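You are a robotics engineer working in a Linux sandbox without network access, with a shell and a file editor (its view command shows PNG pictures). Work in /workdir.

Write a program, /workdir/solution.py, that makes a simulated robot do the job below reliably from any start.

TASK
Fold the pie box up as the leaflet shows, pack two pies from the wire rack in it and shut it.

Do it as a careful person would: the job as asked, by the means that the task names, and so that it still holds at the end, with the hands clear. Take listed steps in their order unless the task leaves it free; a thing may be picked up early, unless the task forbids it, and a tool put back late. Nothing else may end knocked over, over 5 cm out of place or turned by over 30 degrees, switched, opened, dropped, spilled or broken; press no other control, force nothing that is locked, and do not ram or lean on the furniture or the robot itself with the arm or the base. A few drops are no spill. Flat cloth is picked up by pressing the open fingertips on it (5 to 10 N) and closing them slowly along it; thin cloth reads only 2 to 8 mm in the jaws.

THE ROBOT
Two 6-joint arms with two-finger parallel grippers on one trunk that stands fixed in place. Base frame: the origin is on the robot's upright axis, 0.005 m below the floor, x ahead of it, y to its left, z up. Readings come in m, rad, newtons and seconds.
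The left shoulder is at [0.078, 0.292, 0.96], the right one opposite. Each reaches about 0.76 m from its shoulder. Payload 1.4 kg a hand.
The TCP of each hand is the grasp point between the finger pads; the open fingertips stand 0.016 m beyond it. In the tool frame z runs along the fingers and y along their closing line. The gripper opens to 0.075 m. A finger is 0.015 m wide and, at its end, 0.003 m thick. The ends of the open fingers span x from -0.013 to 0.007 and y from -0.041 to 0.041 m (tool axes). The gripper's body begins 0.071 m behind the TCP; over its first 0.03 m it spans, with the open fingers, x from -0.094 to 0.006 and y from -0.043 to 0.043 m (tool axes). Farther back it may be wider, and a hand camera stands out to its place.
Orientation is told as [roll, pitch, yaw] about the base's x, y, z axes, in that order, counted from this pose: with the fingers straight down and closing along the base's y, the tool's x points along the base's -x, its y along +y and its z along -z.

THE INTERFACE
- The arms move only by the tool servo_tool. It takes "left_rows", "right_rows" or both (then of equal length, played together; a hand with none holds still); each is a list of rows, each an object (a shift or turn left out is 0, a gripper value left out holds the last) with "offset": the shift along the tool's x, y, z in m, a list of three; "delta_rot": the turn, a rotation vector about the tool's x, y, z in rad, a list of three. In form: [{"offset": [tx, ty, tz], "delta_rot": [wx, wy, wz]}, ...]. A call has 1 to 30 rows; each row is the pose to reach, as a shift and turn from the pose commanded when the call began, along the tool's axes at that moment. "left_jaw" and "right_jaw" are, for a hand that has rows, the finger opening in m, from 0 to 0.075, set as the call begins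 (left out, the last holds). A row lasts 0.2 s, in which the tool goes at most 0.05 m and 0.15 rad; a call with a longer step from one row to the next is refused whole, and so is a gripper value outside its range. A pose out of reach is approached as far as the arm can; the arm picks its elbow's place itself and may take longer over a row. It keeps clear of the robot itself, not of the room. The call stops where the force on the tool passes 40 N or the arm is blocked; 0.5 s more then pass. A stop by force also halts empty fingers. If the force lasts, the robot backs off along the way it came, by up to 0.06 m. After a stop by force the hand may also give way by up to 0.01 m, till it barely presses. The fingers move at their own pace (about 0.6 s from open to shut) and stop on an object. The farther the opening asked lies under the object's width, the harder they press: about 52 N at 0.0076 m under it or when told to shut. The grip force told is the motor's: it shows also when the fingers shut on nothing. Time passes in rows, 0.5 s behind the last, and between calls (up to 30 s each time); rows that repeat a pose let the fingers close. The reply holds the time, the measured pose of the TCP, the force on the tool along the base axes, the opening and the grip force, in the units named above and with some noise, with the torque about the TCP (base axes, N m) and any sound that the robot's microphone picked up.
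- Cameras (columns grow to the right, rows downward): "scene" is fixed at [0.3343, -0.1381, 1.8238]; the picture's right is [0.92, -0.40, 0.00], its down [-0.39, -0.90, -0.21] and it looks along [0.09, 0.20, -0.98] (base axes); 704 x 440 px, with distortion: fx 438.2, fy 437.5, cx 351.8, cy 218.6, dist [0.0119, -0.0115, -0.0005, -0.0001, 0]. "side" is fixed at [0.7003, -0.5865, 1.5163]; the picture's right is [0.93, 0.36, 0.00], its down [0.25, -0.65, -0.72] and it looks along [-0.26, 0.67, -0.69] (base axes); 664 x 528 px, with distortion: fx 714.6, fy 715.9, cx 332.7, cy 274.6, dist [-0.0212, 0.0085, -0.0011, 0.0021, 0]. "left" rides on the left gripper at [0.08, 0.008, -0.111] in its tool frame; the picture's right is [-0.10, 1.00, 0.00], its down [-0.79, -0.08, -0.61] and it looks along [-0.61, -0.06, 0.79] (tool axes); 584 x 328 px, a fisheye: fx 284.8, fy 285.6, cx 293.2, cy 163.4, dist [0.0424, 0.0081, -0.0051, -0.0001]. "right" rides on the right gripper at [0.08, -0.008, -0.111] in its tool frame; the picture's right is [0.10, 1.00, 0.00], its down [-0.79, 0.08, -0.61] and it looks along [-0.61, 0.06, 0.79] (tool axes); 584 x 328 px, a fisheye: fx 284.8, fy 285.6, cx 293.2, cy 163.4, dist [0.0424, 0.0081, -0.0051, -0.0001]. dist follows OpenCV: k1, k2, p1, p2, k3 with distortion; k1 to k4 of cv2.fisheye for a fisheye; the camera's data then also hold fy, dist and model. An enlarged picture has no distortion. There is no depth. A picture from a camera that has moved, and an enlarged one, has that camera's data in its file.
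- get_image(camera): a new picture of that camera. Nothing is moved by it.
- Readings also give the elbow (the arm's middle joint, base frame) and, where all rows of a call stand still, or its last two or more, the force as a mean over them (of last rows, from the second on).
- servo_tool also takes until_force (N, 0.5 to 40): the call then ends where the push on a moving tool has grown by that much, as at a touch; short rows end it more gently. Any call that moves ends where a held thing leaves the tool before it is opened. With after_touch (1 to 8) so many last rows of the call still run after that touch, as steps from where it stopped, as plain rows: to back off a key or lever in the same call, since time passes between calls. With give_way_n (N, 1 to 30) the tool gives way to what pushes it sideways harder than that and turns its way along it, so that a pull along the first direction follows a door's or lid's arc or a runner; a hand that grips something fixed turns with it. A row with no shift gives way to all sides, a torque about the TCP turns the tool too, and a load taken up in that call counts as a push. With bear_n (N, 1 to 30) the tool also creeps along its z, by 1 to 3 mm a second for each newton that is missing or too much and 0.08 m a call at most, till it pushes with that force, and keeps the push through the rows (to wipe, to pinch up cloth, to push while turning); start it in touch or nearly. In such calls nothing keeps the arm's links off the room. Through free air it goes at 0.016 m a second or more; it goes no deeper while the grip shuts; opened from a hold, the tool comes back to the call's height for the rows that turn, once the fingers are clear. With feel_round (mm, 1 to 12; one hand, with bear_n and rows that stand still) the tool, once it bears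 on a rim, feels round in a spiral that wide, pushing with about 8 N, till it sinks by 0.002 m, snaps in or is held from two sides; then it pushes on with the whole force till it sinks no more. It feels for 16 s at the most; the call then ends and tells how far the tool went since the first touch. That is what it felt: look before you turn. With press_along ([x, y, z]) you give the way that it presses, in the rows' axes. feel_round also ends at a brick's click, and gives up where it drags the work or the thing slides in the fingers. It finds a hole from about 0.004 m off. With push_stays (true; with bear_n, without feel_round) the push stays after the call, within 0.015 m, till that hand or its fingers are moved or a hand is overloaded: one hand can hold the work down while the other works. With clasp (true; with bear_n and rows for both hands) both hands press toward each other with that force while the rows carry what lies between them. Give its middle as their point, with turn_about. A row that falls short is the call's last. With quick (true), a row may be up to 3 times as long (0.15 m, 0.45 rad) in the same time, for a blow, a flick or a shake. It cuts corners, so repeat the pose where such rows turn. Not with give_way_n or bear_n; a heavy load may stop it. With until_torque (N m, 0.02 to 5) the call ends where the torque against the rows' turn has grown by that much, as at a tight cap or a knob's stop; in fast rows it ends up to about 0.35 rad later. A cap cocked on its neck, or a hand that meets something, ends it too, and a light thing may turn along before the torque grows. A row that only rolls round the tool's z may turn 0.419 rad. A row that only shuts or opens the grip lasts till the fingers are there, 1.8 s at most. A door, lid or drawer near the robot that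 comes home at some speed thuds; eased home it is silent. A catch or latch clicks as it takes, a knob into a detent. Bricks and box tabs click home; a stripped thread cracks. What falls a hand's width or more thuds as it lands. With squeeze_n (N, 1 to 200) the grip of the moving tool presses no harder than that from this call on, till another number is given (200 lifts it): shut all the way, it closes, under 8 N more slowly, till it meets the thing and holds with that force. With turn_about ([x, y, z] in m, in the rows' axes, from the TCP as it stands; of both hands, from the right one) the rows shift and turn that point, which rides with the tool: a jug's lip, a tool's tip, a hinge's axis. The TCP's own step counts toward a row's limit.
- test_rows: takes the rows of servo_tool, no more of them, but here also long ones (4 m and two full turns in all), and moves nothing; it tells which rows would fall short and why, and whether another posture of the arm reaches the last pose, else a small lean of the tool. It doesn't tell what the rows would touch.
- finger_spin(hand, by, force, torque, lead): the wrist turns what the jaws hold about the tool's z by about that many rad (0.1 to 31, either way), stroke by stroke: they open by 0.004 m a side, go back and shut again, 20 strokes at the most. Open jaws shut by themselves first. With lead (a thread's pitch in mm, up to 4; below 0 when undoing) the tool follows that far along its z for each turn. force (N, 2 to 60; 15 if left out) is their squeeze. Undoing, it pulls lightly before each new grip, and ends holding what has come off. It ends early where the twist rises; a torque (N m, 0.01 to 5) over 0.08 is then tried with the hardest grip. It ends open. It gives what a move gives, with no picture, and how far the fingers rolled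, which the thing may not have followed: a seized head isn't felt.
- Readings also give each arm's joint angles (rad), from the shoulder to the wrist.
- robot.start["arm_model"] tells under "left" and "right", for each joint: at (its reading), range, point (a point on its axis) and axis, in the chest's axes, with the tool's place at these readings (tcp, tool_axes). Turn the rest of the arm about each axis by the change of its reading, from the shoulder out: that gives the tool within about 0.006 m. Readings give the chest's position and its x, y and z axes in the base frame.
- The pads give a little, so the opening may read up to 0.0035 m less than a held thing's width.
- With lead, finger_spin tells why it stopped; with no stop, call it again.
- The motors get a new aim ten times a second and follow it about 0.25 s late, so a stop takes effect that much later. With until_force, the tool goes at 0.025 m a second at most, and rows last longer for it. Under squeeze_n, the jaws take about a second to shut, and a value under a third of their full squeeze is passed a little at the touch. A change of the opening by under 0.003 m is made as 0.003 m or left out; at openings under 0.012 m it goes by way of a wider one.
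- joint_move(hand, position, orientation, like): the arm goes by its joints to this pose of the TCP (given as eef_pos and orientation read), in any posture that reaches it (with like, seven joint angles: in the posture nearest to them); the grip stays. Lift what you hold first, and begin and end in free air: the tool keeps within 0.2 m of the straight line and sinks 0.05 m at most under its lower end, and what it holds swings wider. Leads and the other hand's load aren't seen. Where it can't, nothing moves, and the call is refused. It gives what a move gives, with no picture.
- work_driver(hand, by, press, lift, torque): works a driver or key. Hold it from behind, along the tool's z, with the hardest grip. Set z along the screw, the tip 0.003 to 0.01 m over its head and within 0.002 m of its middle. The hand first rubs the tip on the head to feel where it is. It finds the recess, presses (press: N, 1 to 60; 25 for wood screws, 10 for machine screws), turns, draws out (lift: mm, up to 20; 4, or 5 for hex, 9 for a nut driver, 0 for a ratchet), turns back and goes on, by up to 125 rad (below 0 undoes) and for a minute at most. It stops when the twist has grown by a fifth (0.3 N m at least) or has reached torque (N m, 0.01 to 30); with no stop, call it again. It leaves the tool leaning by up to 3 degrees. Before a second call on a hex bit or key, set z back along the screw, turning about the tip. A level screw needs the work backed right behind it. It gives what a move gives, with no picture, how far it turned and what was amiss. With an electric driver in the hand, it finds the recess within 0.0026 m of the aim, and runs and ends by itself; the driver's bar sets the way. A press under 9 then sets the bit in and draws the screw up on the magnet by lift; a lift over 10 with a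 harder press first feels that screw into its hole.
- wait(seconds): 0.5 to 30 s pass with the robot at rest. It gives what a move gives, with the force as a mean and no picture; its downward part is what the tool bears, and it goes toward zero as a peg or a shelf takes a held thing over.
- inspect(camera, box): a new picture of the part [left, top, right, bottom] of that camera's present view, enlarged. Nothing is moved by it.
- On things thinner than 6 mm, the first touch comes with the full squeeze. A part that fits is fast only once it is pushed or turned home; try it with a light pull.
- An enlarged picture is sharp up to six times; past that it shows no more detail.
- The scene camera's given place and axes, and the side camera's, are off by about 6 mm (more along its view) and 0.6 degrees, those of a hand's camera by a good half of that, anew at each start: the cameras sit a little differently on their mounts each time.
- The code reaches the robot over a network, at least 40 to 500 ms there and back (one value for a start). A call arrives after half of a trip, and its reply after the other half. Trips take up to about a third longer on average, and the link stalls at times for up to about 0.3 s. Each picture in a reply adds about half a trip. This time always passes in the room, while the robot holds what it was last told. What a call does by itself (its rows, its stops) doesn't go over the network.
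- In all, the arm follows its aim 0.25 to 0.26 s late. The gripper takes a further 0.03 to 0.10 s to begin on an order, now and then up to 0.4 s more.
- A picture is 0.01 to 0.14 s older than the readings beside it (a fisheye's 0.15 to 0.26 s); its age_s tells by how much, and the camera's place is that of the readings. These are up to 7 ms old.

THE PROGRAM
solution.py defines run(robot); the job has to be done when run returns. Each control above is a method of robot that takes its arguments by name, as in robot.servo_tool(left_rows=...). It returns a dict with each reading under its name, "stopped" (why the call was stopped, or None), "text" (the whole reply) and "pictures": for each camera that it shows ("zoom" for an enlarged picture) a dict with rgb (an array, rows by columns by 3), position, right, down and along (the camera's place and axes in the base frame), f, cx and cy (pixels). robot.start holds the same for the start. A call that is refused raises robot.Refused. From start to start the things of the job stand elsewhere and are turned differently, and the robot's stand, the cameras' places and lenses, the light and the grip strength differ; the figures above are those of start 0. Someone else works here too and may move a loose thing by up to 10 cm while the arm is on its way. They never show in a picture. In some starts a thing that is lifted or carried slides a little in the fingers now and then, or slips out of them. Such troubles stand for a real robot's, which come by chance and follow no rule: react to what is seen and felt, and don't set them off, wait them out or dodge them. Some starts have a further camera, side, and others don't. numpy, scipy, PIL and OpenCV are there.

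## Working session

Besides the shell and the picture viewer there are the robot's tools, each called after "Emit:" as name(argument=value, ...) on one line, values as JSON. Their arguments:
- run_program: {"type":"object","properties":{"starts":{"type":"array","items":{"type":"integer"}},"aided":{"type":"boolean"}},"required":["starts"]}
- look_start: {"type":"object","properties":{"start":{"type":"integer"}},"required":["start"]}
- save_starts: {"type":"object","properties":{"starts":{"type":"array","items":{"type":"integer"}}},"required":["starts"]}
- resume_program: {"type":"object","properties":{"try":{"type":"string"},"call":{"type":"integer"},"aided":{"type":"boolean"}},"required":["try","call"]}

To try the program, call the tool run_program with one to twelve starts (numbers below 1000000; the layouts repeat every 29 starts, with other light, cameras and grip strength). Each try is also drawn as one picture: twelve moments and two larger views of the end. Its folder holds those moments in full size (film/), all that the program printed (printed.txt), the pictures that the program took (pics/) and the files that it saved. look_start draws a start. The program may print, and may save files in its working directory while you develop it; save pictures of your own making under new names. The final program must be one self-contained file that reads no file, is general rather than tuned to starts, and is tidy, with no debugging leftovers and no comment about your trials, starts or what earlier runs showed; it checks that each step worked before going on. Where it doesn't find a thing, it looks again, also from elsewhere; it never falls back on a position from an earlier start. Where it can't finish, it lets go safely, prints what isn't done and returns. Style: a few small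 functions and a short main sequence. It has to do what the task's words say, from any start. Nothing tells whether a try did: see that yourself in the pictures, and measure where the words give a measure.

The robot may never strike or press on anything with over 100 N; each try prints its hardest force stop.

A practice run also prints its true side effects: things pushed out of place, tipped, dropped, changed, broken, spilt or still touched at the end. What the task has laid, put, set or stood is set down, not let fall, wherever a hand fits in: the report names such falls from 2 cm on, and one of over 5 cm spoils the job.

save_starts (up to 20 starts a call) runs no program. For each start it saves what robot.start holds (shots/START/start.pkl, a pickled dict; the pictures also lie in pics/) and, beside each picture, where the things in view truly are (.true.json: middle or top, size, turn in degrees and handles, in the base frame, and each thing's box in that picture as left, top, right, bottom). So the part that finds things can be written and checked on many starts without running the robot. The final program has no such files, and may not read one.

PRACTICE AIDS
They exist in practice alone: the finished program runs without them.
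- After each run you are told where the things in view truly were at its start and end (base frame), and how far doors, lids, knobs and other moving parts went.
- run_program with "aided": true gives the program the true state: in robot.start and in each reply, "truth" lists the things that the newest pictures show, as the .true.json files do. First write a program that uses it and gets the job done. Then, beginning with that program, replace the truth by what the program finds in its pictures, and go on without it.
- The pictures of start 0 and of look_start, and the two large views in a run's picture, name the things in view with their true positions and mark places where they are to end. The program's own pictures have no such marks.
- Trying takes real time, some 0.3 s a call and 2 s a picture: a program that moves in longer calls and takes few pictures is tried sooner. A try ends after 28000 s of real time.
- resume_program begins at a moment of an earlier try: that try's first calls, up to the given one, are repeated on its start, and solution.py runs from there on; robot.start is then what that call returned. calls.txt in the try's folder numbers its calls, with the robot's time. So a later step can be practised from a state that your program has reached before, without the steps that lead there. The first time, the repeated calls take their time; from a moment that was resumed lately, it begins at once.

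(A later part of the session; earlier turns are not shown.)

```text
truly, at the end (base frame, m): pie box middle [0.415, 0.104, 0.741], turned 5.0 degrees; pie middle [0.454, -0.007, 0.778], turned 0.0 degrees; pie box inside top [0.415, 0.105, 0.743], turned 5.0 degrees; pie middle [0.566, -0.133, 0.767], turned -7.0 degrees; pie box lid flap middle [0.394, 0.337, 0.838], turned to 56.4 degrees (shut 90.0, open 0.0); napkin middle [0.445, -0.4, 0.761], its own corners [[0.389, -0.417, 0.742], [0.447, -0.491, 0.746], [0.497, -0.461, 0.744], [0.458, -0.273, 0.742]], 28% lying open; pie box left lid wing middle [0.323, 0.264, 0.809], turned to 90.7 degrees (shut 90.0, open 0.0); pie box lid middle [0.399, 0.276, 0.791], turned to -1.0 degrees (shut 90.0, open 0.0); pie box right lid wing middle [0.477, 0.278, 0.809], turned to 89.4 degrees (shut 90.0, open 0.0); pie box left back ear middle [0.356, 0.164, 0.767], turned to 90.7 degrees (shut 90.0, open 0.0); wooden saucer middle [0.516, -0.727, 0.75], turned -99.0 degrees; pie box back wall middle [0.407, 0.196, 0.752], turned to 26.0 degrees (shut 90.0, open 0.0)
truly, parts that move: pie box left lid wing turns from 90 (shut) to 0 (open) degrees: 0 at the start, 0 to 152.9 on the way, 90.7 at the end; pie box left back ear turns from 90 (shut) to 0 (open) degrees: 0 at the start, -24.5 to 159.7 on the way, 90.7 at the end; pie box left side turns from 90 (shut) to 0 (open) degrees: 0 at the start, 0 to 145 on the way, 89.9 at the end; pie box lid turns from 90 (shut) to 0 (open) degrees: -0 at the start, -2.3 to 1.9 on the way, -1 at the end; pie box back wall turns from 90 (shut) to 0 (open) degrees: -0 at the start, -0.9 to 78.8 on the way, 26 at the end; pie box left front ear turns from 90 (shut) to 0 (open)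 degrees: -0 at the start, -24.5 to 159.2 on the way, 89.6 at the end; pie box lid flap turns from 90 (shut) to 0 (open) degrees: 0 at the start, -15.3 to 102.8 on the way, 56.4 at the end; pie box right back ear turns from 90 (shut) to 0 (open) degrees: 0 at the start, -30.4 to 159.6 on the way, 90.5 at the end
Done: finding the things.
Done: folding up the sides.
Done: folding in the ears.
Done: closing the front wall.
Done: folding the back wall, wings and flap.
Broke off a step (pack pie): stopped in row 12 (right hand): the held thing left the tool; the commanded pose is now the measured one.
Broke off a step (pack pie): the pie has been moved.
Broke off a step (pack pie): the pie has been moved.
Broke off a step (pack pie): the pie has been moved.
Broke off a step (pack pie): the pie has been moved.
Broke off a step (pack pie): the pie has been moved.
Gave up: the pie has been moved. Not done: packing the pies; shutting the lid; putting the rack back if it was pulled.

start 192: the program ran to its end; ended at 2212 s after 1029 calls; force stops 0; side effects: none; picture: runs/086_start192/film.png
truly, at the start (base frame, m): pie box middle [0.447, 0.084, 0.74], turned 57.0 degrees; pie middle [0.64, -0.219, 0.767], turned 7.0 degrees; pie box inside top [0.446, 0.085, 0.741], turned 57.0 degrees; pie middle [0.552, -0.224, 0.767], turned 0.0 degrees; pie box left back ear middle [0.31, 0.046, 0.74], turned to 0.0 degrees (shut 90.0, open 0.0); pie box back wall middle [0.368, 0.136, 0.74], turned to -0.0 degrees (shut 90.0, open 0.0); pie box left lid wing middle [0.238, 0.106, 0.74], turned to 0.0 degrees (shut 90.0, open 0.0); pie box lid middle [0.293, 0.185, 0.74], turned to 0.0 degrees (shut 90.0, open 0.0); pie box left side middle [0.389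, -0.006, 0.74], turned to 0.0 degrees (shut 90.0, open 0.0); pie box right back ear middle [0.427, 0.225, 0.74], turned to 0.0 degrees (shut 90.0, open 0.0); pie box lid flap middle [0.222, 0.231, 0.74], turned to 0.0 degrees (shut 90.0, open 0.0); pie box right lid wing middle [0.343, 0.267, 0.74], turned to 0.0 degrees (shut 90.0, open 0.0); pie box left front ear middle [0.468, -0.058, 0.74], turned to -0.0 degrees (shut 90.0, open 0.0); pie box right side middle [0.506, 0.173, 0.74], turned to -0.0 degrees (shut 90.0, open 0.0); pie box front wall middle [0.527, 0.032, 0.74], turned to -0.0 degrees (shut 90.0, open 0.0); pie box wall top middle [0.551, 0.016, 0.74], turned to -0.0 degrees (shut 90.0, open 0.0)
truly, at the end (base frame, m): pie box middle [0.384, 0.025, 0.74], turned 15.0 degrees; pie middle [0.415, 0.036, 0.755], turned 15.0 degrees; pie box inside top [0.384, 0.026, 0.741], turned 15.0 degrees; pie middle [0.351, 0.018, 0.755], turned 16.0 degrees; teal t-shirt middle [0.063, 0.589, 0.762], its own corners (two of the hem, then the upper outer ends) [[0.006, 0.518, 0.74], [0.097, 0.516, 0.753], [0.161, 0.555, 0.749], [-0.028, 0.646, 0.739]], the middle of its top edge [0.167, 0.631, 0.752], 24% lying open
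truly, parts that move: pie box left back ear turns from 90 (shut) to 0 (open) degrees: 0 at the start, -41.8 to 159.7 on the way, 89.5 at the end; pie box back wall turns from 90 (shut) to 0 (open) degrees: -0 at the start, -2.2 to 90.5 on the way, 87.7 at the end; pie box left lid wing turns from 90 (shut) to 0 (open) degrees: 0 at the start, 0 to 151.4 on the way, 89.7 at the end; pie box lid turns from 90 (shut) to 0 (open) degrees: 0 at the start, -3.9 to 95.2 on the way, 95.2 at the end; pie box left side turns from 90 (shut) to 0 (open) degrees: 0 at the start, 0 to 150 on the way, 89.8 at the end; pie box right back ear turns from 90 (shut) to 0 (open) degrees: 0 at the start, -31.1 to 159 on the way, 89.5 at the end; pie box lid flap turns from 90 (shut) to 0 (open) degrees: 0 at the start, -11 to 112.2 on the way, 84.5 at the end; pie box right lid wing turns from 90 (shut) to 0 (open) degrees: 0 at the start, 0 to 154.3 on the way, 89.8 at the end
Done: finding the things.
Done: folding up the sides.
Done: folding in the ears.
Done: closing the front wall.
Done: folding the back wall, wings and flap.
Done: packing the pies.
Done: shutting the lid.
Done: putting the rack back if it was pulled.

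start 193: the program ran to its end; ended at 2794 s after 1168 calls; force stops 1, the hardest at 40 N; side effects: none; picture: runs/086_start193/film.png
truly, at the start (base frame, m): pie box middle [0.328, 0.138, 0.724], turned 10.0 degrees; pie middle [0.432, -0.056, 0.75], turned -66.0 degrees; pie box inside top [0.327, 0.14, 0.725], turned 10.0 degrees; pie middle [0.471, -0.135, 0.751], turned -59.0 degrees; wire rack middle [0.452, -0.096, 0.73], turned -153.0 degrees; pie box back wall middle [0.311, 0.232, 0.724], turned to -0.0 degrees (shut 90.0, open 0.0); pie box right back ear middle [0.417, 0.25, 0.724], turned to 0.0 degrees (shut 90.0, open 0.0); pie box right side middle [0.433, 0.157, 0.724], turned to -0.0 degrees (shut 90.0, open 0.0); pie box lid middle [0.296, 0.32, 0.724], turned to -0.0 degrees (shut 90.0, open 0.0); pie box inner wall middle [0.354, -0.011, 0.724], turned to -0.0 degrees (shut 90.0, open 0.0); pie box left back ear middle [0.206, 0.213, 0.724], turned to 0.0 degrees (shut 90.0, open 0.0); pie box right lid wing middle [0.39, 0.34, 0.724], turned to 0.0 degrees (shut 90.0, open 0.0); pie box left side middle [0.222, 0.12, 0.724], turned to 0.0 degrees (shut 90.0, open 0.0); pie box wall top middle [0.349, 0.017, 0.724], turned to -0.0 degrees (shut 90.0, open 0.0); pie box front wall middle [0.344, 0.045, 0.724], turned to -0.0 degrees (shut 90.0, open 0.0); pie box left lid wing middle [0.201, 0.306, 0.724], turned to 0.0 degrees (shut 90.0, open 0.0)
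truly, at the end (base frame, m): pie box middle [0.448, 0.108, 0.724], turned 26.0 degrees; pie middle [0.476, 0.125, 0.739], turned 27.0 degrees; pie box inside top [0.447, 0.109, 0.725], turned 26.0 degrees; pie middle [0.416, 0.099, 0.739], turned -153.0 degrees; teal t-shirt middle [0.036, 0.783, 0.745], its own corners (two of the hem, then the upper outer ends) [[-0.026, 0.717, 0.724], [0.065, 0.707, 0.737], [0.131, 0.741, 0.733], [-0.049, 0.847, 0.723]], the middle of its top edge [0.143, 0.815, 0.736], 24% lying open; pie box back wall middle [0.416, 0.17, 0.749], turned to 87.6 degrees (shut 90.0, open 0.0)
truly, parts that move: pie box back wall turns from 90 (shut) to 0 (open) degrees: -0 at the start, -1.7 to 90.5 on the way, 87.6 at the end; pie box right back ear turns from 90 (shut) to 0 (open) degrees: 0 at the start, -34.6 to 159.1 on the way, 89.5 at the end; pie box right side turns from 90 (shut) to 0 (open) degrees: -0 at the start, -0 to 150 on the way, 89.5 at the end; pie box lid turns from 90 (shut) to 0 (open) degrees: -0 at the start, -0.2 to 93.9 on the way, 93.9 at the end; pie box inner wall turns from 90 (shut) to 0 (open) degrees: -0 at the start, -0.1 to 107.1 on the way, 89.9 at the end; pie box left back ear turns from 90 (shut) to 0 (open) degrees: 0 at the start, -25.6 to 159.8 on the way, 89.4 at the end; pie box right lid wing turns from 90 (shut) to 0 (open) degrees: 0 at the start, 0 to 154.3 on the way, 89.3 at the end; pie box left side turns from 90 (shut) to 0 (open) degrees: 0 at the start, 0 to 145.4 on the way, 89.5 at the end
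Done: finding the things.
Broke off a step (crease): stopped in row 1 (left hand): the force on the tool passed its limit at 40 N (the readings are from after the stop); the commanded pose is now the measured one.
Done: folding up the sides.
Done: folding in the ears.
Broke off a step (roll front): a move fell short.
Done: closing the front wall.
Done: folding the back wall, wings and flap.
Done: packing the pies.
Done: shutting the lid.
Done: putting the rack back if it was pulled.

start 195: the program ran to its end; ended at 2510 s after 1162 calls; force stops 0; side effects: none; picture: runs/086_start195/film.png
truly, at the start (base frame, m): pie box middle [0.431, 0.026, 0.733], turned 7.0 degrees; pie middle [0.668, -0.289, 0.761], turned -29.0 degrees; pie box inside top [0.43, 0.027, 0.735], turned 7.0 degrees; pie middle [0.594, -0.242, 0.76], turned -36.0 degrees; pie box lid flap middle [0.397, 0.293, 0.733], turned to 0.0 degrees (shut 90.0, open 0.0); teal t-shirt middle [0.161, 0.583, 0.755], its own corners (two of the hem, then the upper outer ends) [[0.096, 0.52, 0.734], [0.186, 0.506, 0.747], [0.254, 0.537, 0.743], [0.078, 0.651, 0.733]], the middle of its top edge [0.269, 0.611, 0.746], 24% lying open; pie box left front ear middle [0.337, -0.082, 0.733], turned to -0.0 degrees (shut 90.0, open 0.0); pie box inner wall middle [0.45, -0.125, 0.733], turned to -0.0 degrees (shut 90.0, open 0.0); pie box wall top middle [0.446, -0.097, 0.733], turned to -0.0 degrees (shut 90.0, open 0.0); pie box left lid wing middle [0.312, 0.199, 0.733], turned to 0.0 degrees (shut 90.0, open 0.0); pie box front wall middle [0.443, -0.068, 0.733], turned to -0.0 degrees (shut 90.0, open 0.0); pie box lid middle [0.407, 0.208, 0.733], turned to 0.0 degrees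 (shut 90.0, open 0.0); pie box left side middle [0.324, 0.012, 0.733], turned to 0.0 degrees (shut 90.0, open 0.0); pie box right lid wing middle [0.502, 0.224, 0.733], turned to 0.0 degrees (shut 90.0, open 0.0); pie box right front ear middle [0.549, -0.055, 0.733], turned to -0.0 degrees (shut 90.0, open 0.0); pie box left back ear middle [0.313, 0.106, 0.733], turned to 0.0 degrees (shut 90.0, open 0.0)
truly, at the end (base frame, m): pie box middle [0.383, 0.026, 0.733], turned 17.0 degrees; pie middle [0.415, 0.043, 0.749], turned 17.0 degrees; pie box inside top [0.382, 0.028, 0.735], turned 17.0 degrees; pie middle [0.35, 0.023, 0.749], turned 17.0 degrees; teal t-shirt middle [0.161, 0.583, 0.755], its own corners (two of the hem, then the upper outer ends) [[0.096, 0.52, 0.734], [0.186, 0.506, 0.747], [0.254, 0.537, 0.743], [0.078, 0.651, 0.733]], the middle of its top edge [0.269, 0.611, 0.746], 24% lying open
truly, parts that move: pie box lid flap turns from 90 (shut) to 0 (open) degrees: 0 at the start, -13.9 to 108.9 on the way, 85.6 at the end; pie box left front ear turns from 90 (shut) to 0 (open) degrees: -0 at the start, -46.1 to 159.7 on the way, 89.6 at the end; pie box inner wall turns from 90 (shut) to 0 (open) degrees: -0 at the start, -0 to 109.3 on the way, 89.5 at the end; pie box wall top turns from 90 (shut) to 0 (open) degrees: -0 at the start, -0.1 to 98.7 on the way, 89.7 at the end; pie box left lid wing turns from 90 (shut) to 0 (open) degrees: 0 at the start, 0 to 153.8 on the way, 90.9 at the end; pie box front wall turns from 90 (shut) to 0 (open) degrees: -0 at the start, -1.9 to 90.7 on the way, 89.4 at the end; pie box lid turns from 90 (shut) to 0 (open) degrees: 0 at the start, -5.3 to 94.1 on the way, 94.1 at the end; pie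 box left side turns from 90 (shut) to 0 (open) degrees: 0 at the start, 0 to 150.1 on the way, 89.6 at the end
Done: finding the things.
Done: folding up the sides.
Done: folding in the ears.
Done: closing the front wall.
Done: folding the back wall, wings and flap.
Done: packing the pies.
Done: shutting the lid.
Done: putting the rack back if it was pulled.

start 196: the program ran to its end; ended at 2378 s after 1029 calls; force stops 0; side effects: none; picture: runs/086_start196/film.png
truly, at the start (base frame, m): pie box middle [0.426, 0.159, 0.739], turned 28.0 degrees; pie middle [0.316, -0.094, 0.765], turned -38.0 degrees; pie box inside top [0.425, 0.16, 0.74], turned 28.0 degrees; pie middle [0.388, -0.144, 0.765], turned -31.0 degrees; wire rack middle [0.352, -0.119, 0.744], turned -125.0 degrees; pie box left side middle [0.331, 0.108, 0.739], turned to 0.0 degrees (shut 90.0, open 0.0); pie box left back ear middle [0.287, 0.191, 0.739], turned to 0.0 degrees (shut 90.0, open 0.0); pie box left front ear middle [0.376, 0.024, 0.739], turned to -0.0 degrees (shut 90.0, open 0.0); pie box back wall middle [0.381, 0.242, 0.739], turned to -0.0 degrees (shut 90.0, open 0.0); pie box left lid wing middle [0.253, 0.279, 0.739], turned to 0.0 degrees (shut 90.0, open 0.0); pie box inner wall middle [0.498, 0.024, 0.739], turned to -0.0 degrees (shut 90.0, open 0.0); pie box lid middle [0.339, 0.321, 0.739], turned to 0.0 degrees (shut 90.0, open 0.0); pie box front wall middle [0.471, 0.075, 0.739], turned to -0.0 degrees (shut 90.0, open 0.0); pie box wall top middle [0.484, 0.049, 0.739], turned to -0.0 degrees (shut 90.0, open 0.0); pie box right side middle [0.52, 0.209, 0.739], turned to -0.0 degrees (shut 90.0, open 0.0); pie box right back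 ear middle [0.476, 0.292, 0.739], turned to 0.0 degrees (shut 90.0, open 0.0)
truly, at the end (base frame, m): pie box middle [0.443, 0.069, 0.739], turned 27.0 degrees; pie middle [0.471, 0.09, 0.754], turned 28.0 degrees; pie box inside top [0.442, 0.07, 0.74], turned 27.0 degrees; pie middle [0.413, 0.051, 0.754], turned -152.0 degrees; napkin middle [0.444, -0.416, 0.759], its own corners [[0.394, -0.443, 0.74], [0.466, -0.504, 0.743], [0.509, -0.464, 0.741], [0.431, -0.289, 0.74]], 28% lying open; teal t-shirt middle [0.395, 0.8, 0.761], its own corners (two of the hem, then the upper outer ends) [[0.308, 0.775, 0.739], [0.381, 0.72, 0.752], [0.456, 0.715, 0.748], [0.355, 0.899, 0.738]], the middle of its top edge [0.504, 0.773, 0.751], 24% lying open; wire rack middle [0.352, -0.119, 0.744], turned -125.0 degrees
truly, parts that move: pie box left side turns from 90 (shut) to 0 (open) degrees: 0 at the start, 0 to 147.6 on the way, 89.7 at the end; pie box left back ear turns from 90 (shut) to 0 (open) degrees: 0 at the start, -31.4 to 159.3 on the way, 89.5 at the end; pie box left front ear turns from 90 (shut) to 0 (open) degrees: -0 at the start, -31.4 to 160.1 on the way, 89.6 at the end; pie box back wall turns from 90 (shut) to 0 (open) degrees: -0 at the start, -1 to 90.5 on the way, 87.7 at the end; pie box left lid wing turns from 90 (shut) to 0 (open) degrees: 0 at the start, 0 to 153.1 on the way, 90.5 at the end; pie box inner wall turns from 90 (shut) to 0 (open) degrees: -0 at the start, -0.1 to 107.3 on the way, 89.6 at the end; pie box lid turns from 90 (shut) to 0 (open) degrees: 0 at the start, -3.3 to 94.7 on the way, 94.7 at the end; pie box front wall turns from 90 (shut) to 0 (open) degrees: -0 at the start, -1.2 to 91 on the way, 89.4 at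 the end
Done: finding the things.
Done: folding up the sides.
Done: folding in the ears.
Done: closing the front wall.
Done: folding the back wall, wings and flap.
Done: packing the pies.
Done: shutting the lid.
Done: putting the rack back if it was pulled.

start 201: the program ran to its end; ended at 2609 s after 1124 calls; force stops 0; side effects: none; picture: runs/086_start201/film.png
truly, at the start (base frame, m): pie box middle [0.409, 0.227, 0.725], turned -167.0 degrees; pie middle [0.719, 0.267, 0.751], turned 67.0 degrees; pie box inside top [0.409, 0.225, 0.726], turned -167.0 degrees; pie middle [0.68, 0.188, 0.751], turned 60.0 degrees; pie box right lid wing middle [0.356, 0.023, 0.725], turned to 0.0 degrees (shut 90.0, open 0.0); pie box right back ear middle [0.325, 0.111, 0.725], turned to 0.0 degrees (shut 90.0, open 0.0); pie box lid middle [0.449, 0.047, 0.725], turned to -0.0 degrees (shut 90.0, open 0.0); pie box lid flap middle [0.468, -0.036, 0.725], turned to 0.0 degrees (shut 90.0, open 0.0); pie box right front ear middle [0.284, 0.296, 0.725], turned to -0.0 degrees (shut 90.0, open 0.0); pie box right side middle [0.304, 0.203, 0.725], turned to -0.0 degrees (shut 90.0, open 0.0); pie box back wall middle [0.43, 0.134, 0.725], turned to -0.0 degrees (shut 90.0, open 0.0); pie box front wall middle [0.388, 0.319, 0.725], turned to -0.0 degrees (shut 90.0, open 0.0); pie box wall top middle [0.382, 0.347, 0.725], turned to -0.0 degrees (shut 90.0, open 0.0); pie box inner wall middle [0.375, 0.375, 0.725], turned to -0.0 degrees (shut 90.0, open 0.0); pie box left lid wing middle [0.544, 0.065, 0.725], turned to 0.0 degrees (shut 90.0, open 0.0); pie box left back ear middle [0.534, 0.158, 0.725], turned to 0.0 degrees (shut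 90.0, open 0.0)
truly, at the end (base frame, m): pie box middle [0.41, 0.146, 0.725], turned 5.0 degrees; pie middle [0.441, 0.154, 0.74], turned 4.0 degrees; pie box inside top [0.409, 0.147, 0.726], turned 5.0 degrees; pie middle [0.376, 0.151, 0.74], turned -176.0 degrees; box leaflet middle [0.532, 0.586, 0.856], turned -35.0 degrees; pie box left back ear middle [0.351, 0.207, 0.751], turned to 89.5 degrees (shut 90.0, open 0.0); pie box back wall middle [0.404, 0.216, 0.751], turned to 87.7 degrees (shut 90.0, open 0.0); teal t-shirt middle [-0.112, 0.632, 0.747], its own corners (two of the hem, then the upper outer ends) [[-0.144, 0.547, 0.725], [-0.056, 0.574, 0.738], [-0.008, 0.632, 0.734], [-0.216, 0.658, 0.724]], the middle of its top edge [-0.027, 0.705, 0.737], 24% lying open; pie box right back ear middle [0.457, 0.216, 0.751], turned to 89.5 degrees (shut 90.0, open 0.0); pie box left lid wing middle [0.332, 0.144, 0.754], turned to 90.0 degrees (shut 90.0, open 0.0); pie box left side middle [0.328, 0.139, 0.751], turned to 89.7 degrees (shut 90.0, open 0.0); pie box lid middle [0.409, 0.153, 0.773], turned to 94.6 degrees (shut 90.0, open 0.0)
truly, parts that move: pie box right lid wing turns from 90 (shut) to 0 (open) degrees: 0 at the start, 0 to 154.5 on the way, 90.1 at the end; pie box right back ear turns from 90 (shut) to 0 (open) degrees: 0 at the start, -29.3 to 159.3 on the way, 89.5 at the end; pie box lid turns from 90 (shut) to 0 (open) degrees: -0 at the start, -1.9 to 94.6 on the way, 94.6 at the end; pie box lid flap turns from 90 (shut) to 0 (open) degrees: 0 at the start, -10.8 to 107.1 on the way, 85.1 at the end; pie box right front ear turns from 90 (shut) to 0 (open) degrees: -0 at the start, -29.4 to 159.9 on the way, 89.6 at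 the end; pie box right side turns from 90 (shut) to 0 (open) degrees: -0 at the start, -0 to 147.2 on the way, 89.7 at the end; pie box back wall turns from 90 (shut) to 0 (open) degrees: -0 at the start, -4.9 to 90.5 on the way, 87.7 at the end; pie box front wall turns from 90 (shut) to 0 (open) degrees: -0 at the start, -0.7 to 90.6 on the way, 89.4 at the end
Done: finding the things.
Done: folding up the sides.
Done: folding in the ears.
Done: closing the front wall.
Done: folding the back wall, wings and flap.
Done: packing the pies.
Done: shutting the lid.
Done: putting the rack back if it was pulled.

start 202: the program ran to its end; ended at 2450 s after 1070 calls; force stops 0; side effects: none; picture: runs/086_start202/film.png
truly, at the start (base frame, m): pie box middle [0.417, 0.153, 0.732], turned 22.0 degrees; pie middle [0.48, -0.158, 0.758], turned 19.0 degrees; pie box inside top [0.416, 0.155, 0.734], turned 22.0 degrees; pie middle [0.562, -0.125, 0.758], turned 26.0 degrees; napkin middle [0.384, -0.426, 0.752], its own corners [[0.329, -0.444, 0.733], [0.388, -0.517, 0.737], [0.438, -0.486, 0.734], [0.395, -0.299, 0.733]], 28% lying open; pie box left back ear middle [0.282, 0.2, 0.732], turned to 0.0 degrees (shut 90.0, open 0.0); pie box left side middle [0.318, 0.113, 0.732], turned to 0.0 degrees (shut 90.0, open 0.0); pie box back wall middle [0.381, 0.241, 0.732], turned to -0.0 degrees (shut 90.0, open 0.0); pie box left lid wing middle [0.257, 0.291, 0.732], turned to 0.0 degrees (shut 90.0, open 0.0); pie box left front ear middle [0.354, 0.025, 0.732], turned to -0.0 degrees (shut 90.0, open 0.0); pie box lid middle [0.347, 0.324, 0.732], turned to -0.0 degrees (shut 90.0, open 0.0); pie box front wall middle [0.453, 0.066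, 0.732], turned to -0.0 degrees (shut 90.0, open 0.0); pie box wall top middle [0.463, 0.039, 0.732], turned to -0.0 degrees (shut 90.0, open 0.0); pie box right back ear middle [0.48, 0.281, 0.732], turned to 0.0 degrees (shut 90.0, open 0.0); pie box right side middle [0.516, 0.194, 0.732], turned to -0.0 degrees (shut 90.0, open 0.0); pie box lid flap middle [0.315, 0.403, 0.732], turned to 0.0 degrees (shut 90.0, open 0.0)
truly, at the end (base frame, m): pie box middle [0.434, 0.027, 0.732], turned 17.0 degrees; pie middle [0.465, 0.041, 0.747], turned 18.0 degrees; pie box inside top [0.433, 0.029, 0.734], turned 17.0 degrees; pie middle [0.402, 0.025, 0.747], turned 18.0 degrees; napkin middle [0.384, -0.426, 0.752], its own corners [[0.329, -0.444, 0.733], [0.388, -0.517, 0.737], [0.438, -0.486, 0.734], [0.395, -0.299, 0.733]], 28% lying open; wooden saucer middle [0.462, -0.751, 0.741], turned -98.0 degrees
truly, parts that move: pie box left back ear turns from 90 (shut) to 0 (open) degrees: 0 at the start, -30.2 to 159 on the way, 89.6 at the end; pie box left side turns from 90 (shut) to 0 (open) degrees: 0 at the start, 0 to 147.4 on the way, 89.7 at the end; pie box back wall turns from 90 (shut) to 0 (open) degrees: -0 at the start, -1.5 to 90.5 on the way, 87.7 at the end; pie box left lid wing turns from 90 (shut) to 0 (open) degrees: 0 at the start, 0 to 151.5 on the way, 89.7 at the end; pie box left front ear turns from 90 (shut) to 0 (open) degrees: -0 at the start, -30.3 to 159.2 on the way, 89.6 at the end; pie box lid turns from 90 (shut) to 0 (open) degrees: -0 at the start, -3.1 to 94.9 on the way, 94.9 at the end; pie box front wall turns from 90 (shut) to 0 (open) degrees: -0 at the start, -1.2 to 90.8 on the way, 89.4 at the end; pie box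 wall top turns from 90 (shut) to 0 (open) degrees: -0 at the start, -0.1 to 98.4 on the way, 90 at the end
Done: finding the things.
Done: folding up the sides.
Done: folding in the ears.
Done: closing the front wall.
Done: folding the back wall, wings and flap.
Done: packing the pies.
Done: shutting the lid.
Done: putting the rack back if it was pulled.

start 176: the program ran to its end; ended at 2434 s after 1147 calls; force stops 0; side effects: none; picture: runs/086_start176/film.png
truly, at the start (base frame, m): pie box middle [0.491, 0.314, 0.738], turned 47.0 degrees; pie middle [0.712, 0.156, 0.765], turned -70.0 degrees; pie box inside top [0.489, 0.315, 0.74], turned 47.0 degrees; pie middle [0.746, 0.075, 0.766], turned -63.0 degrees; pie box left lid wing middle [0.288, 0.372, 0.738], turned to 0.0 degrees (shut 90.0, open 0.0); pie box left back ear middle [0.349, 0.301, 0.738], turned to 0.0 degrees (shut 90.0, open 0.0); pie box lid middle [0.356, 0.44, 0.738], turned to 0.0 degrees (shut 90.0, open 0.0); pie box back wall middle [0.422, 0.379, 0.738], turned to -0.0 degrees (shut 90.0, open 0.0); pie box lid flap middle [0.295, 0.499, 0.738], turned to 0.0 degrees (shut 90.0, open 0.0); pie box left side middle [0.417, 0.236, 0.738], turned to 0.0 degrees (shut 90.0, open 0.0); pie box right lid wing middle [0.42, 0.513, 0.738], turned to 0.0 degrees (shut 90.0, open 0.0); pie box right back ear middle [0.495, 0.457, 0.738], turned to 0.0 degrees (shut 90.0, open 0.0); pie box left front ear middle [0.487, 0.171, 0.738], turned to -0.0 degrees (shut 90.0, open 0.0); pie box right side middle [0.564, 0.392, 0.738], turned to -0.0 degrees (shut 90.0, open 0.0); pie box front wall middle [0.56, 0.249, 0.738], turned to -0.0 degrees (shut 90.0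, open 0.0); pie box wall top middle [0.581, 0.23, 0.738], turned to -0.0 degrees (shut 90.0, open 0.0)
truly, at the end (base frame, m): pie box middle [0.462, 0.139, 0.738], turned 37.0 degrees; pie middle [0.483, 0.171, 0.753], turned -142.0 degrees; pie box inside top [0.461, 0.141, 0.74], turned 37.0 degrees; pie middle [0.429, 0.127, 0.753], turned -143.0 degrees; teal t-shirt middle [-0.065, 0.637, 0.76], its own corners (two of the hem, then the upper outer ends) [[-0.1, 0.553, 0.738], [-0.011, 0.577, 0.752], [0.039, 0.633, 0.748], [-0.168, 0.667, 0.738]], the middle of its top edge [0.023, 0.706, 0.751], 24% lying open; pie box back wall middle [0.42, 0.196, 0.764], turned to 87.6 degrees (shut 90.0, open 0.0); pie box right back ear middle [0.465, 0.224, 0.764], turned to 89.5 degrees (shut 90.0, open 0.0); pie box left back ear middle [0.38, 0.16, 0.764], turned to 89.5 degrees (shut 90.0, open 0.0)
truly, parts that move: pie box left lid wing turns from 90 (shut) to 0 (open) degrees: 0 at the start, 0 to 152.3 on the way, 89.6 at the end; pie box left back ear turns from 90 (shut) to 0 (open) degrees: 0 at the start, -32.3 to 159.4 on the way, 89.5 at the end; pie box lid turns from 90 (shut) to 0 (open) degrees: 0 at the start, -1.4 to 94.2 on the way, 94.2 at the end; pie box back wall turns from 90 (shut) to 0 (open) degrees: -0 at the start, -1.4 to 90.5 on the way, 87.6 at the end; pie box lid flap turns from 90 (shut) to 0 (open) degrees: 0 at the start, -13 to 102.8 on the way, 85.5 at the end; pie box left side turns from 90 (shut) to 0 (open) degrees: 0 at the start, 0 to 147.8 on the way, 89.6 at the end; pie box right lid wing turns from 90 (shut) to 0 (open) degrees: 0 at the start, 0 to 153.9 on the way, 89.9 at the end; pie box right back ear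 turns from 90 (shut) to 0 (open) degrees: 0 at the start, -19.9 to 159.3 on the way, 89.5 at the end
Done: finding the things.
Done: folding up the sides.
Done: folding in the ears.
Done: closing the front wall.
Done: folding the back wall, wings and flap.
Done: packing the pies.
Done: shutting the lid.
Done: putting the rack back if it was pulled.

start 198: the program ran to its end; ended at 2808 s after 1149 calls; force stops 0; side effects: none; picture: runs/086_start198/film.png
truly, at the start (base frame, m): pie box middle [0.451, 0.182, 0.74], turned 50.0 degrees; pie middle [0.612, -0.008, 0.766], turned -171.0 degrees; pie box inside top [0.45, 0.183, 0.742], turned 50.0 degrees; pie middle [0.7, -0.001, 0.766], turned -178.0 degrees; pie box lid middle [0.31, 0.3, 0.74], turned to -0.0 degrees (shut 90.0, open 0.0); pie box left lid wing middle [0.246, 0.229, 0.74], turned to 0.0 degrees (shut 90.0, open 0.0); pie box back wall middle [0.378, 0.243, 0.74], turned to -0.0 degrees (shut 90.0, open 0.0); pie box left back ear middle [0.31, 0.16, 0.74], turned to 0.0 degrees (shut 90.0, open 0.0); pie box lid flap middle [0.245, 0.355, 0.74], turned to 0.0 degrees (shut 90.0, open 0.0); pie box right lid wing middle [0.369, 0.376, 0.74], turned to 0.0 degrees (shut 90.0, open 0.0); pie box right back ear middle [0.448, 0.324, 0.74], turned to 0.0 degrees (shut 90.0, open 0.0); pie box left side middle [0.382, 0.1, 0.74], turned to 0.0 degrees (shut 90.0, open 0.0); pie box right side middle [0.52, 0.264, 0.74], turned to -0.0 degrees (shut 90.0, open 0.0); pie box front wall middle [0.523, 0.121, 0.74], turned to -0.0 degrees (shut 90.0, open 0.0); pie box left front ear middle [0.455, 0.039, 0.74], turned to -0.0 degrees (shut 90.0, open 0.0); box leaflet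 middle [0.53, 0.516, 0.871], turned -39.0 degrees
truly, at the end (base frame, m): pie box middle [0.442, 0.149, 0.74], turned 18.0 degrees; pie middle [0.471, 0.162, 0.755], turned -161.0 degrees; pie box inside top [0.441, 0.151, 0.742], turned 18.0 degrees; pie middle [0.408, 0.143, 0.755], turned -162.0 degrees; teal t-shirt middle [-0.036, 0.632, 0.762], its own corners (two of the hem, then the upper outer ends) [[-0.074, 0.55, 0.74], [0.015, 0.57, 0.754], [0.067, 0.624, 0.749], [-0.138, 0.665, 0.74]], the middle of its top edge [0.054, 0.698, 0.753], 24% lying open; box leaflet middle [0.53, 0.516, 0.871], turned -39.0 degrees; pie box left back ear middle [0.371, 0.196, 0.766], turned to 89.5 degrees (shut 90.0, open 0.0); pie box back wall middle [0.421, 0.216, 0.766], turned to 87.7 degrees (shut 90.0, open 0.0); pie box right back ear middle [0.472, 0.228, 0.765], turned to 89.5 degrees (shut 90.0, open 0.0)
truly, parts that move: pie box lid turns from 90 (shut) to 0 (open) degrees: -0 at the start, -4.2 to 95.2 on the way, 95.2 at the end; pie box left lid wing turns from 90 (shut) to 0 (open) degrees: 0 at the start, 0 to 153.6 on the way, 90.7 at the end; pie box back wall turns from 90 (shut) to 0 (open) degrees: -0 at the start, -4.3 to 90.5 on the way, 87.7 at the end; pie box left back ear turns from 90 (shut) to 0 (open) degrees: 0 at the start, -27.9 to 159.5 on the way, 89.5 at the end; pie box lid flap turns from 90 (shut) to 0 (open) degrees: 0 at the start, -12.1 to 105.1 on the way, 84.4 at the end; pie box right lid wing turns from 90 (shut) to 0 (open) degrees: 0 at the start, 0 to 154.2 on the way, 88.9 at the end; pie box right back ear turns from 90 (shut) to 0 (open) degrees: 0 at the start, -34.2 to 159.5 on the way, 89.5 at the end;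 pie box left side turns from 90 (shut) to 0 (open) degrees: 0 at the start, 0 to 146.8 on the way, 89.8 at the end
Done: finding the things.
Done: folding up the sides.
Done: folding in the ears.
Done: closing the front wall.
Done: folding the back wall, wings and flap.
Done: packing the pies.
Done: shutting the lid.
Done: putting the rack back if it was pulled.
```

View /workdir/runs/086_start189/film.png

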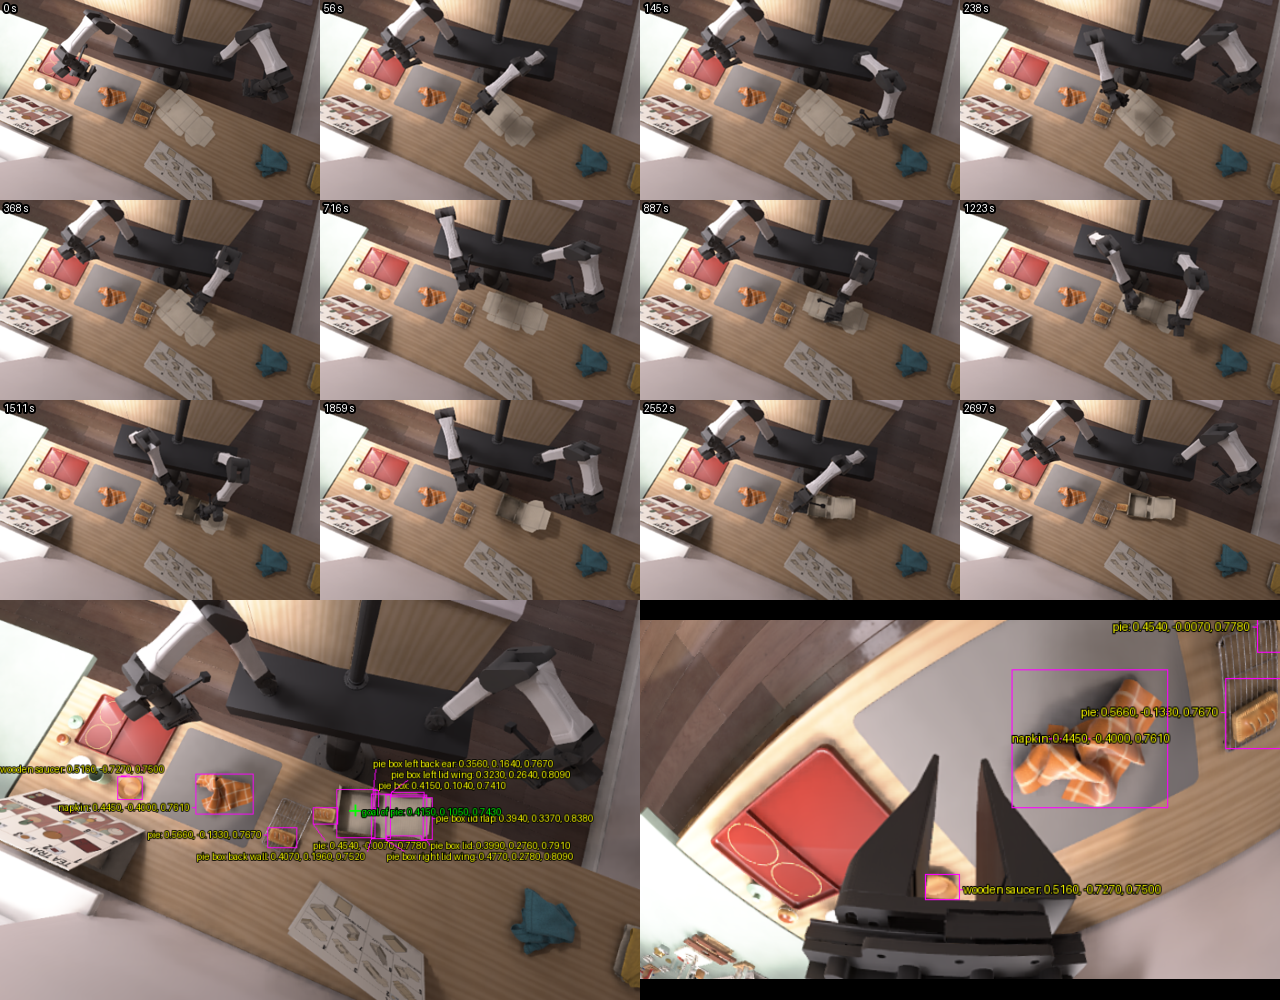

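```bash
cd /workdir; ls runs/086_start189 runs/086_start189/film; ls runs/086_start189/pics | grep png | tail -70 | tr '\n' ' '; cat pics.py; tail -150 runs/086_start189/calls.txt | cut -c1-150 | head -20
```

```text
runs/086_start189:
calls.txt
film
film.png
pics
printed.txt
solution.py

runs/086_start189/film:
00_0s.png
01_56s.png
02_145s.png
03_238s.png
04_368s.png
05_716s.png
06_887s.png
07_1223s.png
08_1511s.png
09_1859s.png
10_2552s.png
11_2697s.png
695_zoom.png 696_left.png 698_right.png 701_zoom.png 702_left.png 712_zoom.png 713_left.png 714_right.png 717_zoom.png 718_left.png 769_zoom.png 770_left.png 771_right.png 774_zoom.png 775_left.png 790_zoom.png 791_left.png 792_right.png 795_zoom.png 796_left.png 807_zoom.png 808_left.png 809_right.png 812_zoom.png 813_left.png 830_zoom.png 831_left.png 832_right.png 836_zoom.png 837_left.png 848_zoom.png 849_left.png 850_right.png 854_zoom.png 855_left.png 867_zoom.png 868_left.png 869_right.png 873_zoom.png 874_left.png 886_zoom.png 888_left.png 889_right.png 892_zoom.png 893_left.png 902_zoom.png 903_left.png 904_right.png 908_zoom.png 909_right.png 926_zoom.png 927_left.png 928_right.png 932_zoom.png 933_right.png 950_zoom.png 951_left.png 952_right.png 956_zoom.png 957_left.png 966_zoom.png 967_left.png 968_right.png 971_zoom.png 972_right.png 988_zoom.png 989_left.png 990_right.png 994_zoom.png 995_left.png # pics.py RUN START CALL [CALL..]: pictures taken at those calls (calls.txt numbering) -> v/p.jpg
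import sys,glob,cv2,numpy as np
def pics(r,s):
    d=f'runs/{r}_start{s}';C=[int(l.split()[0]) for l in open(d+'/calls.txt') if l[0].isdigit() and l.split()[-1] in('get_image','inspect')]
    P=sorted(glob.glob(d+'/pics/*.png'),key=lambda f:int(f.split('/')[-1].split('_')[0]));P=[p for p in P if not p.split('/')[-1].startswith('000')]
    assert len(P)==len(C),(len(P),len(C));return dict(zip(C,P))
if __name__=='__main__':
    M=pics(*sys.argv[1:3]);I=[cv2.imread(M[min(M,key=lambda k:abs(k-int(c)))]) for c in sys.argv[3:]]
    I=[cv2.resize(i,None,fx=330/i.shape[0],fy=330/i.shape[0],interpolation=cv2.INTER_AREA) for i in I]
    R=[np.hstack(I[i:i+3]) for i in range(0,len(I),3)];w=max(r.shape[1] for r in R)
    cv2.imwrite('v/p.jpg',np.vstack([cv2.copyMakeBorder(r,0,0,0,w-r.shape[1],0) for r in R]))
1005 2367.5 s servo_tool
1006 2373.1 s servo_tool
1007 2374.3 s wait
1008 2374.6 s inspect
1009 2375.0 s get_image
1010 2375.4 s get_image
1011 2384.7 s servo_tool
1012 2389.5 s servo_tool
1013 2389.8 s inspect
1014 2390.1 s get_image
1015 2393.3 s get_image
1016 2395.7 s servo_tool
1017 2397.2 s servo_tool
1018 2399.8 s servo_tool
1019 2402.0 s wait
1020 2403.7 s servo_tool
1021 2408.0 s servo_tool
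1022 2410.1 s servo_tool
1023 2412.0 s servo_tool
1024 2413.9 s servo_tool
```

```bash
cd /workdir && tail -135 runs/086_start189/calls.txt | cut -c1-120 | grep -v servo_tool$ | head -36 | tr '\n' ';'; python3 pics.py 086 189 1015 1029 1031 1036 1040 1045
```

```text
1025 2414.8 s joint_move;1026 2415.8 s joint_move;1029 2423.5 s wait;1030 2423.8 s inspect;1031 2424.2 s get_image;1032 2424.6 s get_image;1035 2440.2 s wait;1036 2440.5 s inspect;1039 2445.3 s wait;1040 2445.5 s inspect;1044 2457.1 s inspect;1045 2457.5 s get_image;1046 2460.4 s get_image;1051 2472.4 s wait;1052 2472.7 s inspect;1053 2473.1 s get_image;1054 2473.5 s get_image;1057 2488.5 s wait;1058 2488.8 s inspect;1061 2493.4 s wait;1062 2493.7 s inspect;1066 2505.4 s inspect;1067 2505.8 s get_image;1068 2508.9 s get_image;1073 2520.9 s wait;1074 2521.1 s inspect;1075 2521.5 s get_image;1076 2521.9 s get_image;1079 2536.3 s wait;1080 2536.6 s inspect;1083 2541.1 s wait;1084 2541.4 s inspect;1088 2552.9 s inspect;1089 2553.3 s get_image;1090 2556.4 s get_image;1095 2568.7 s wait;
```

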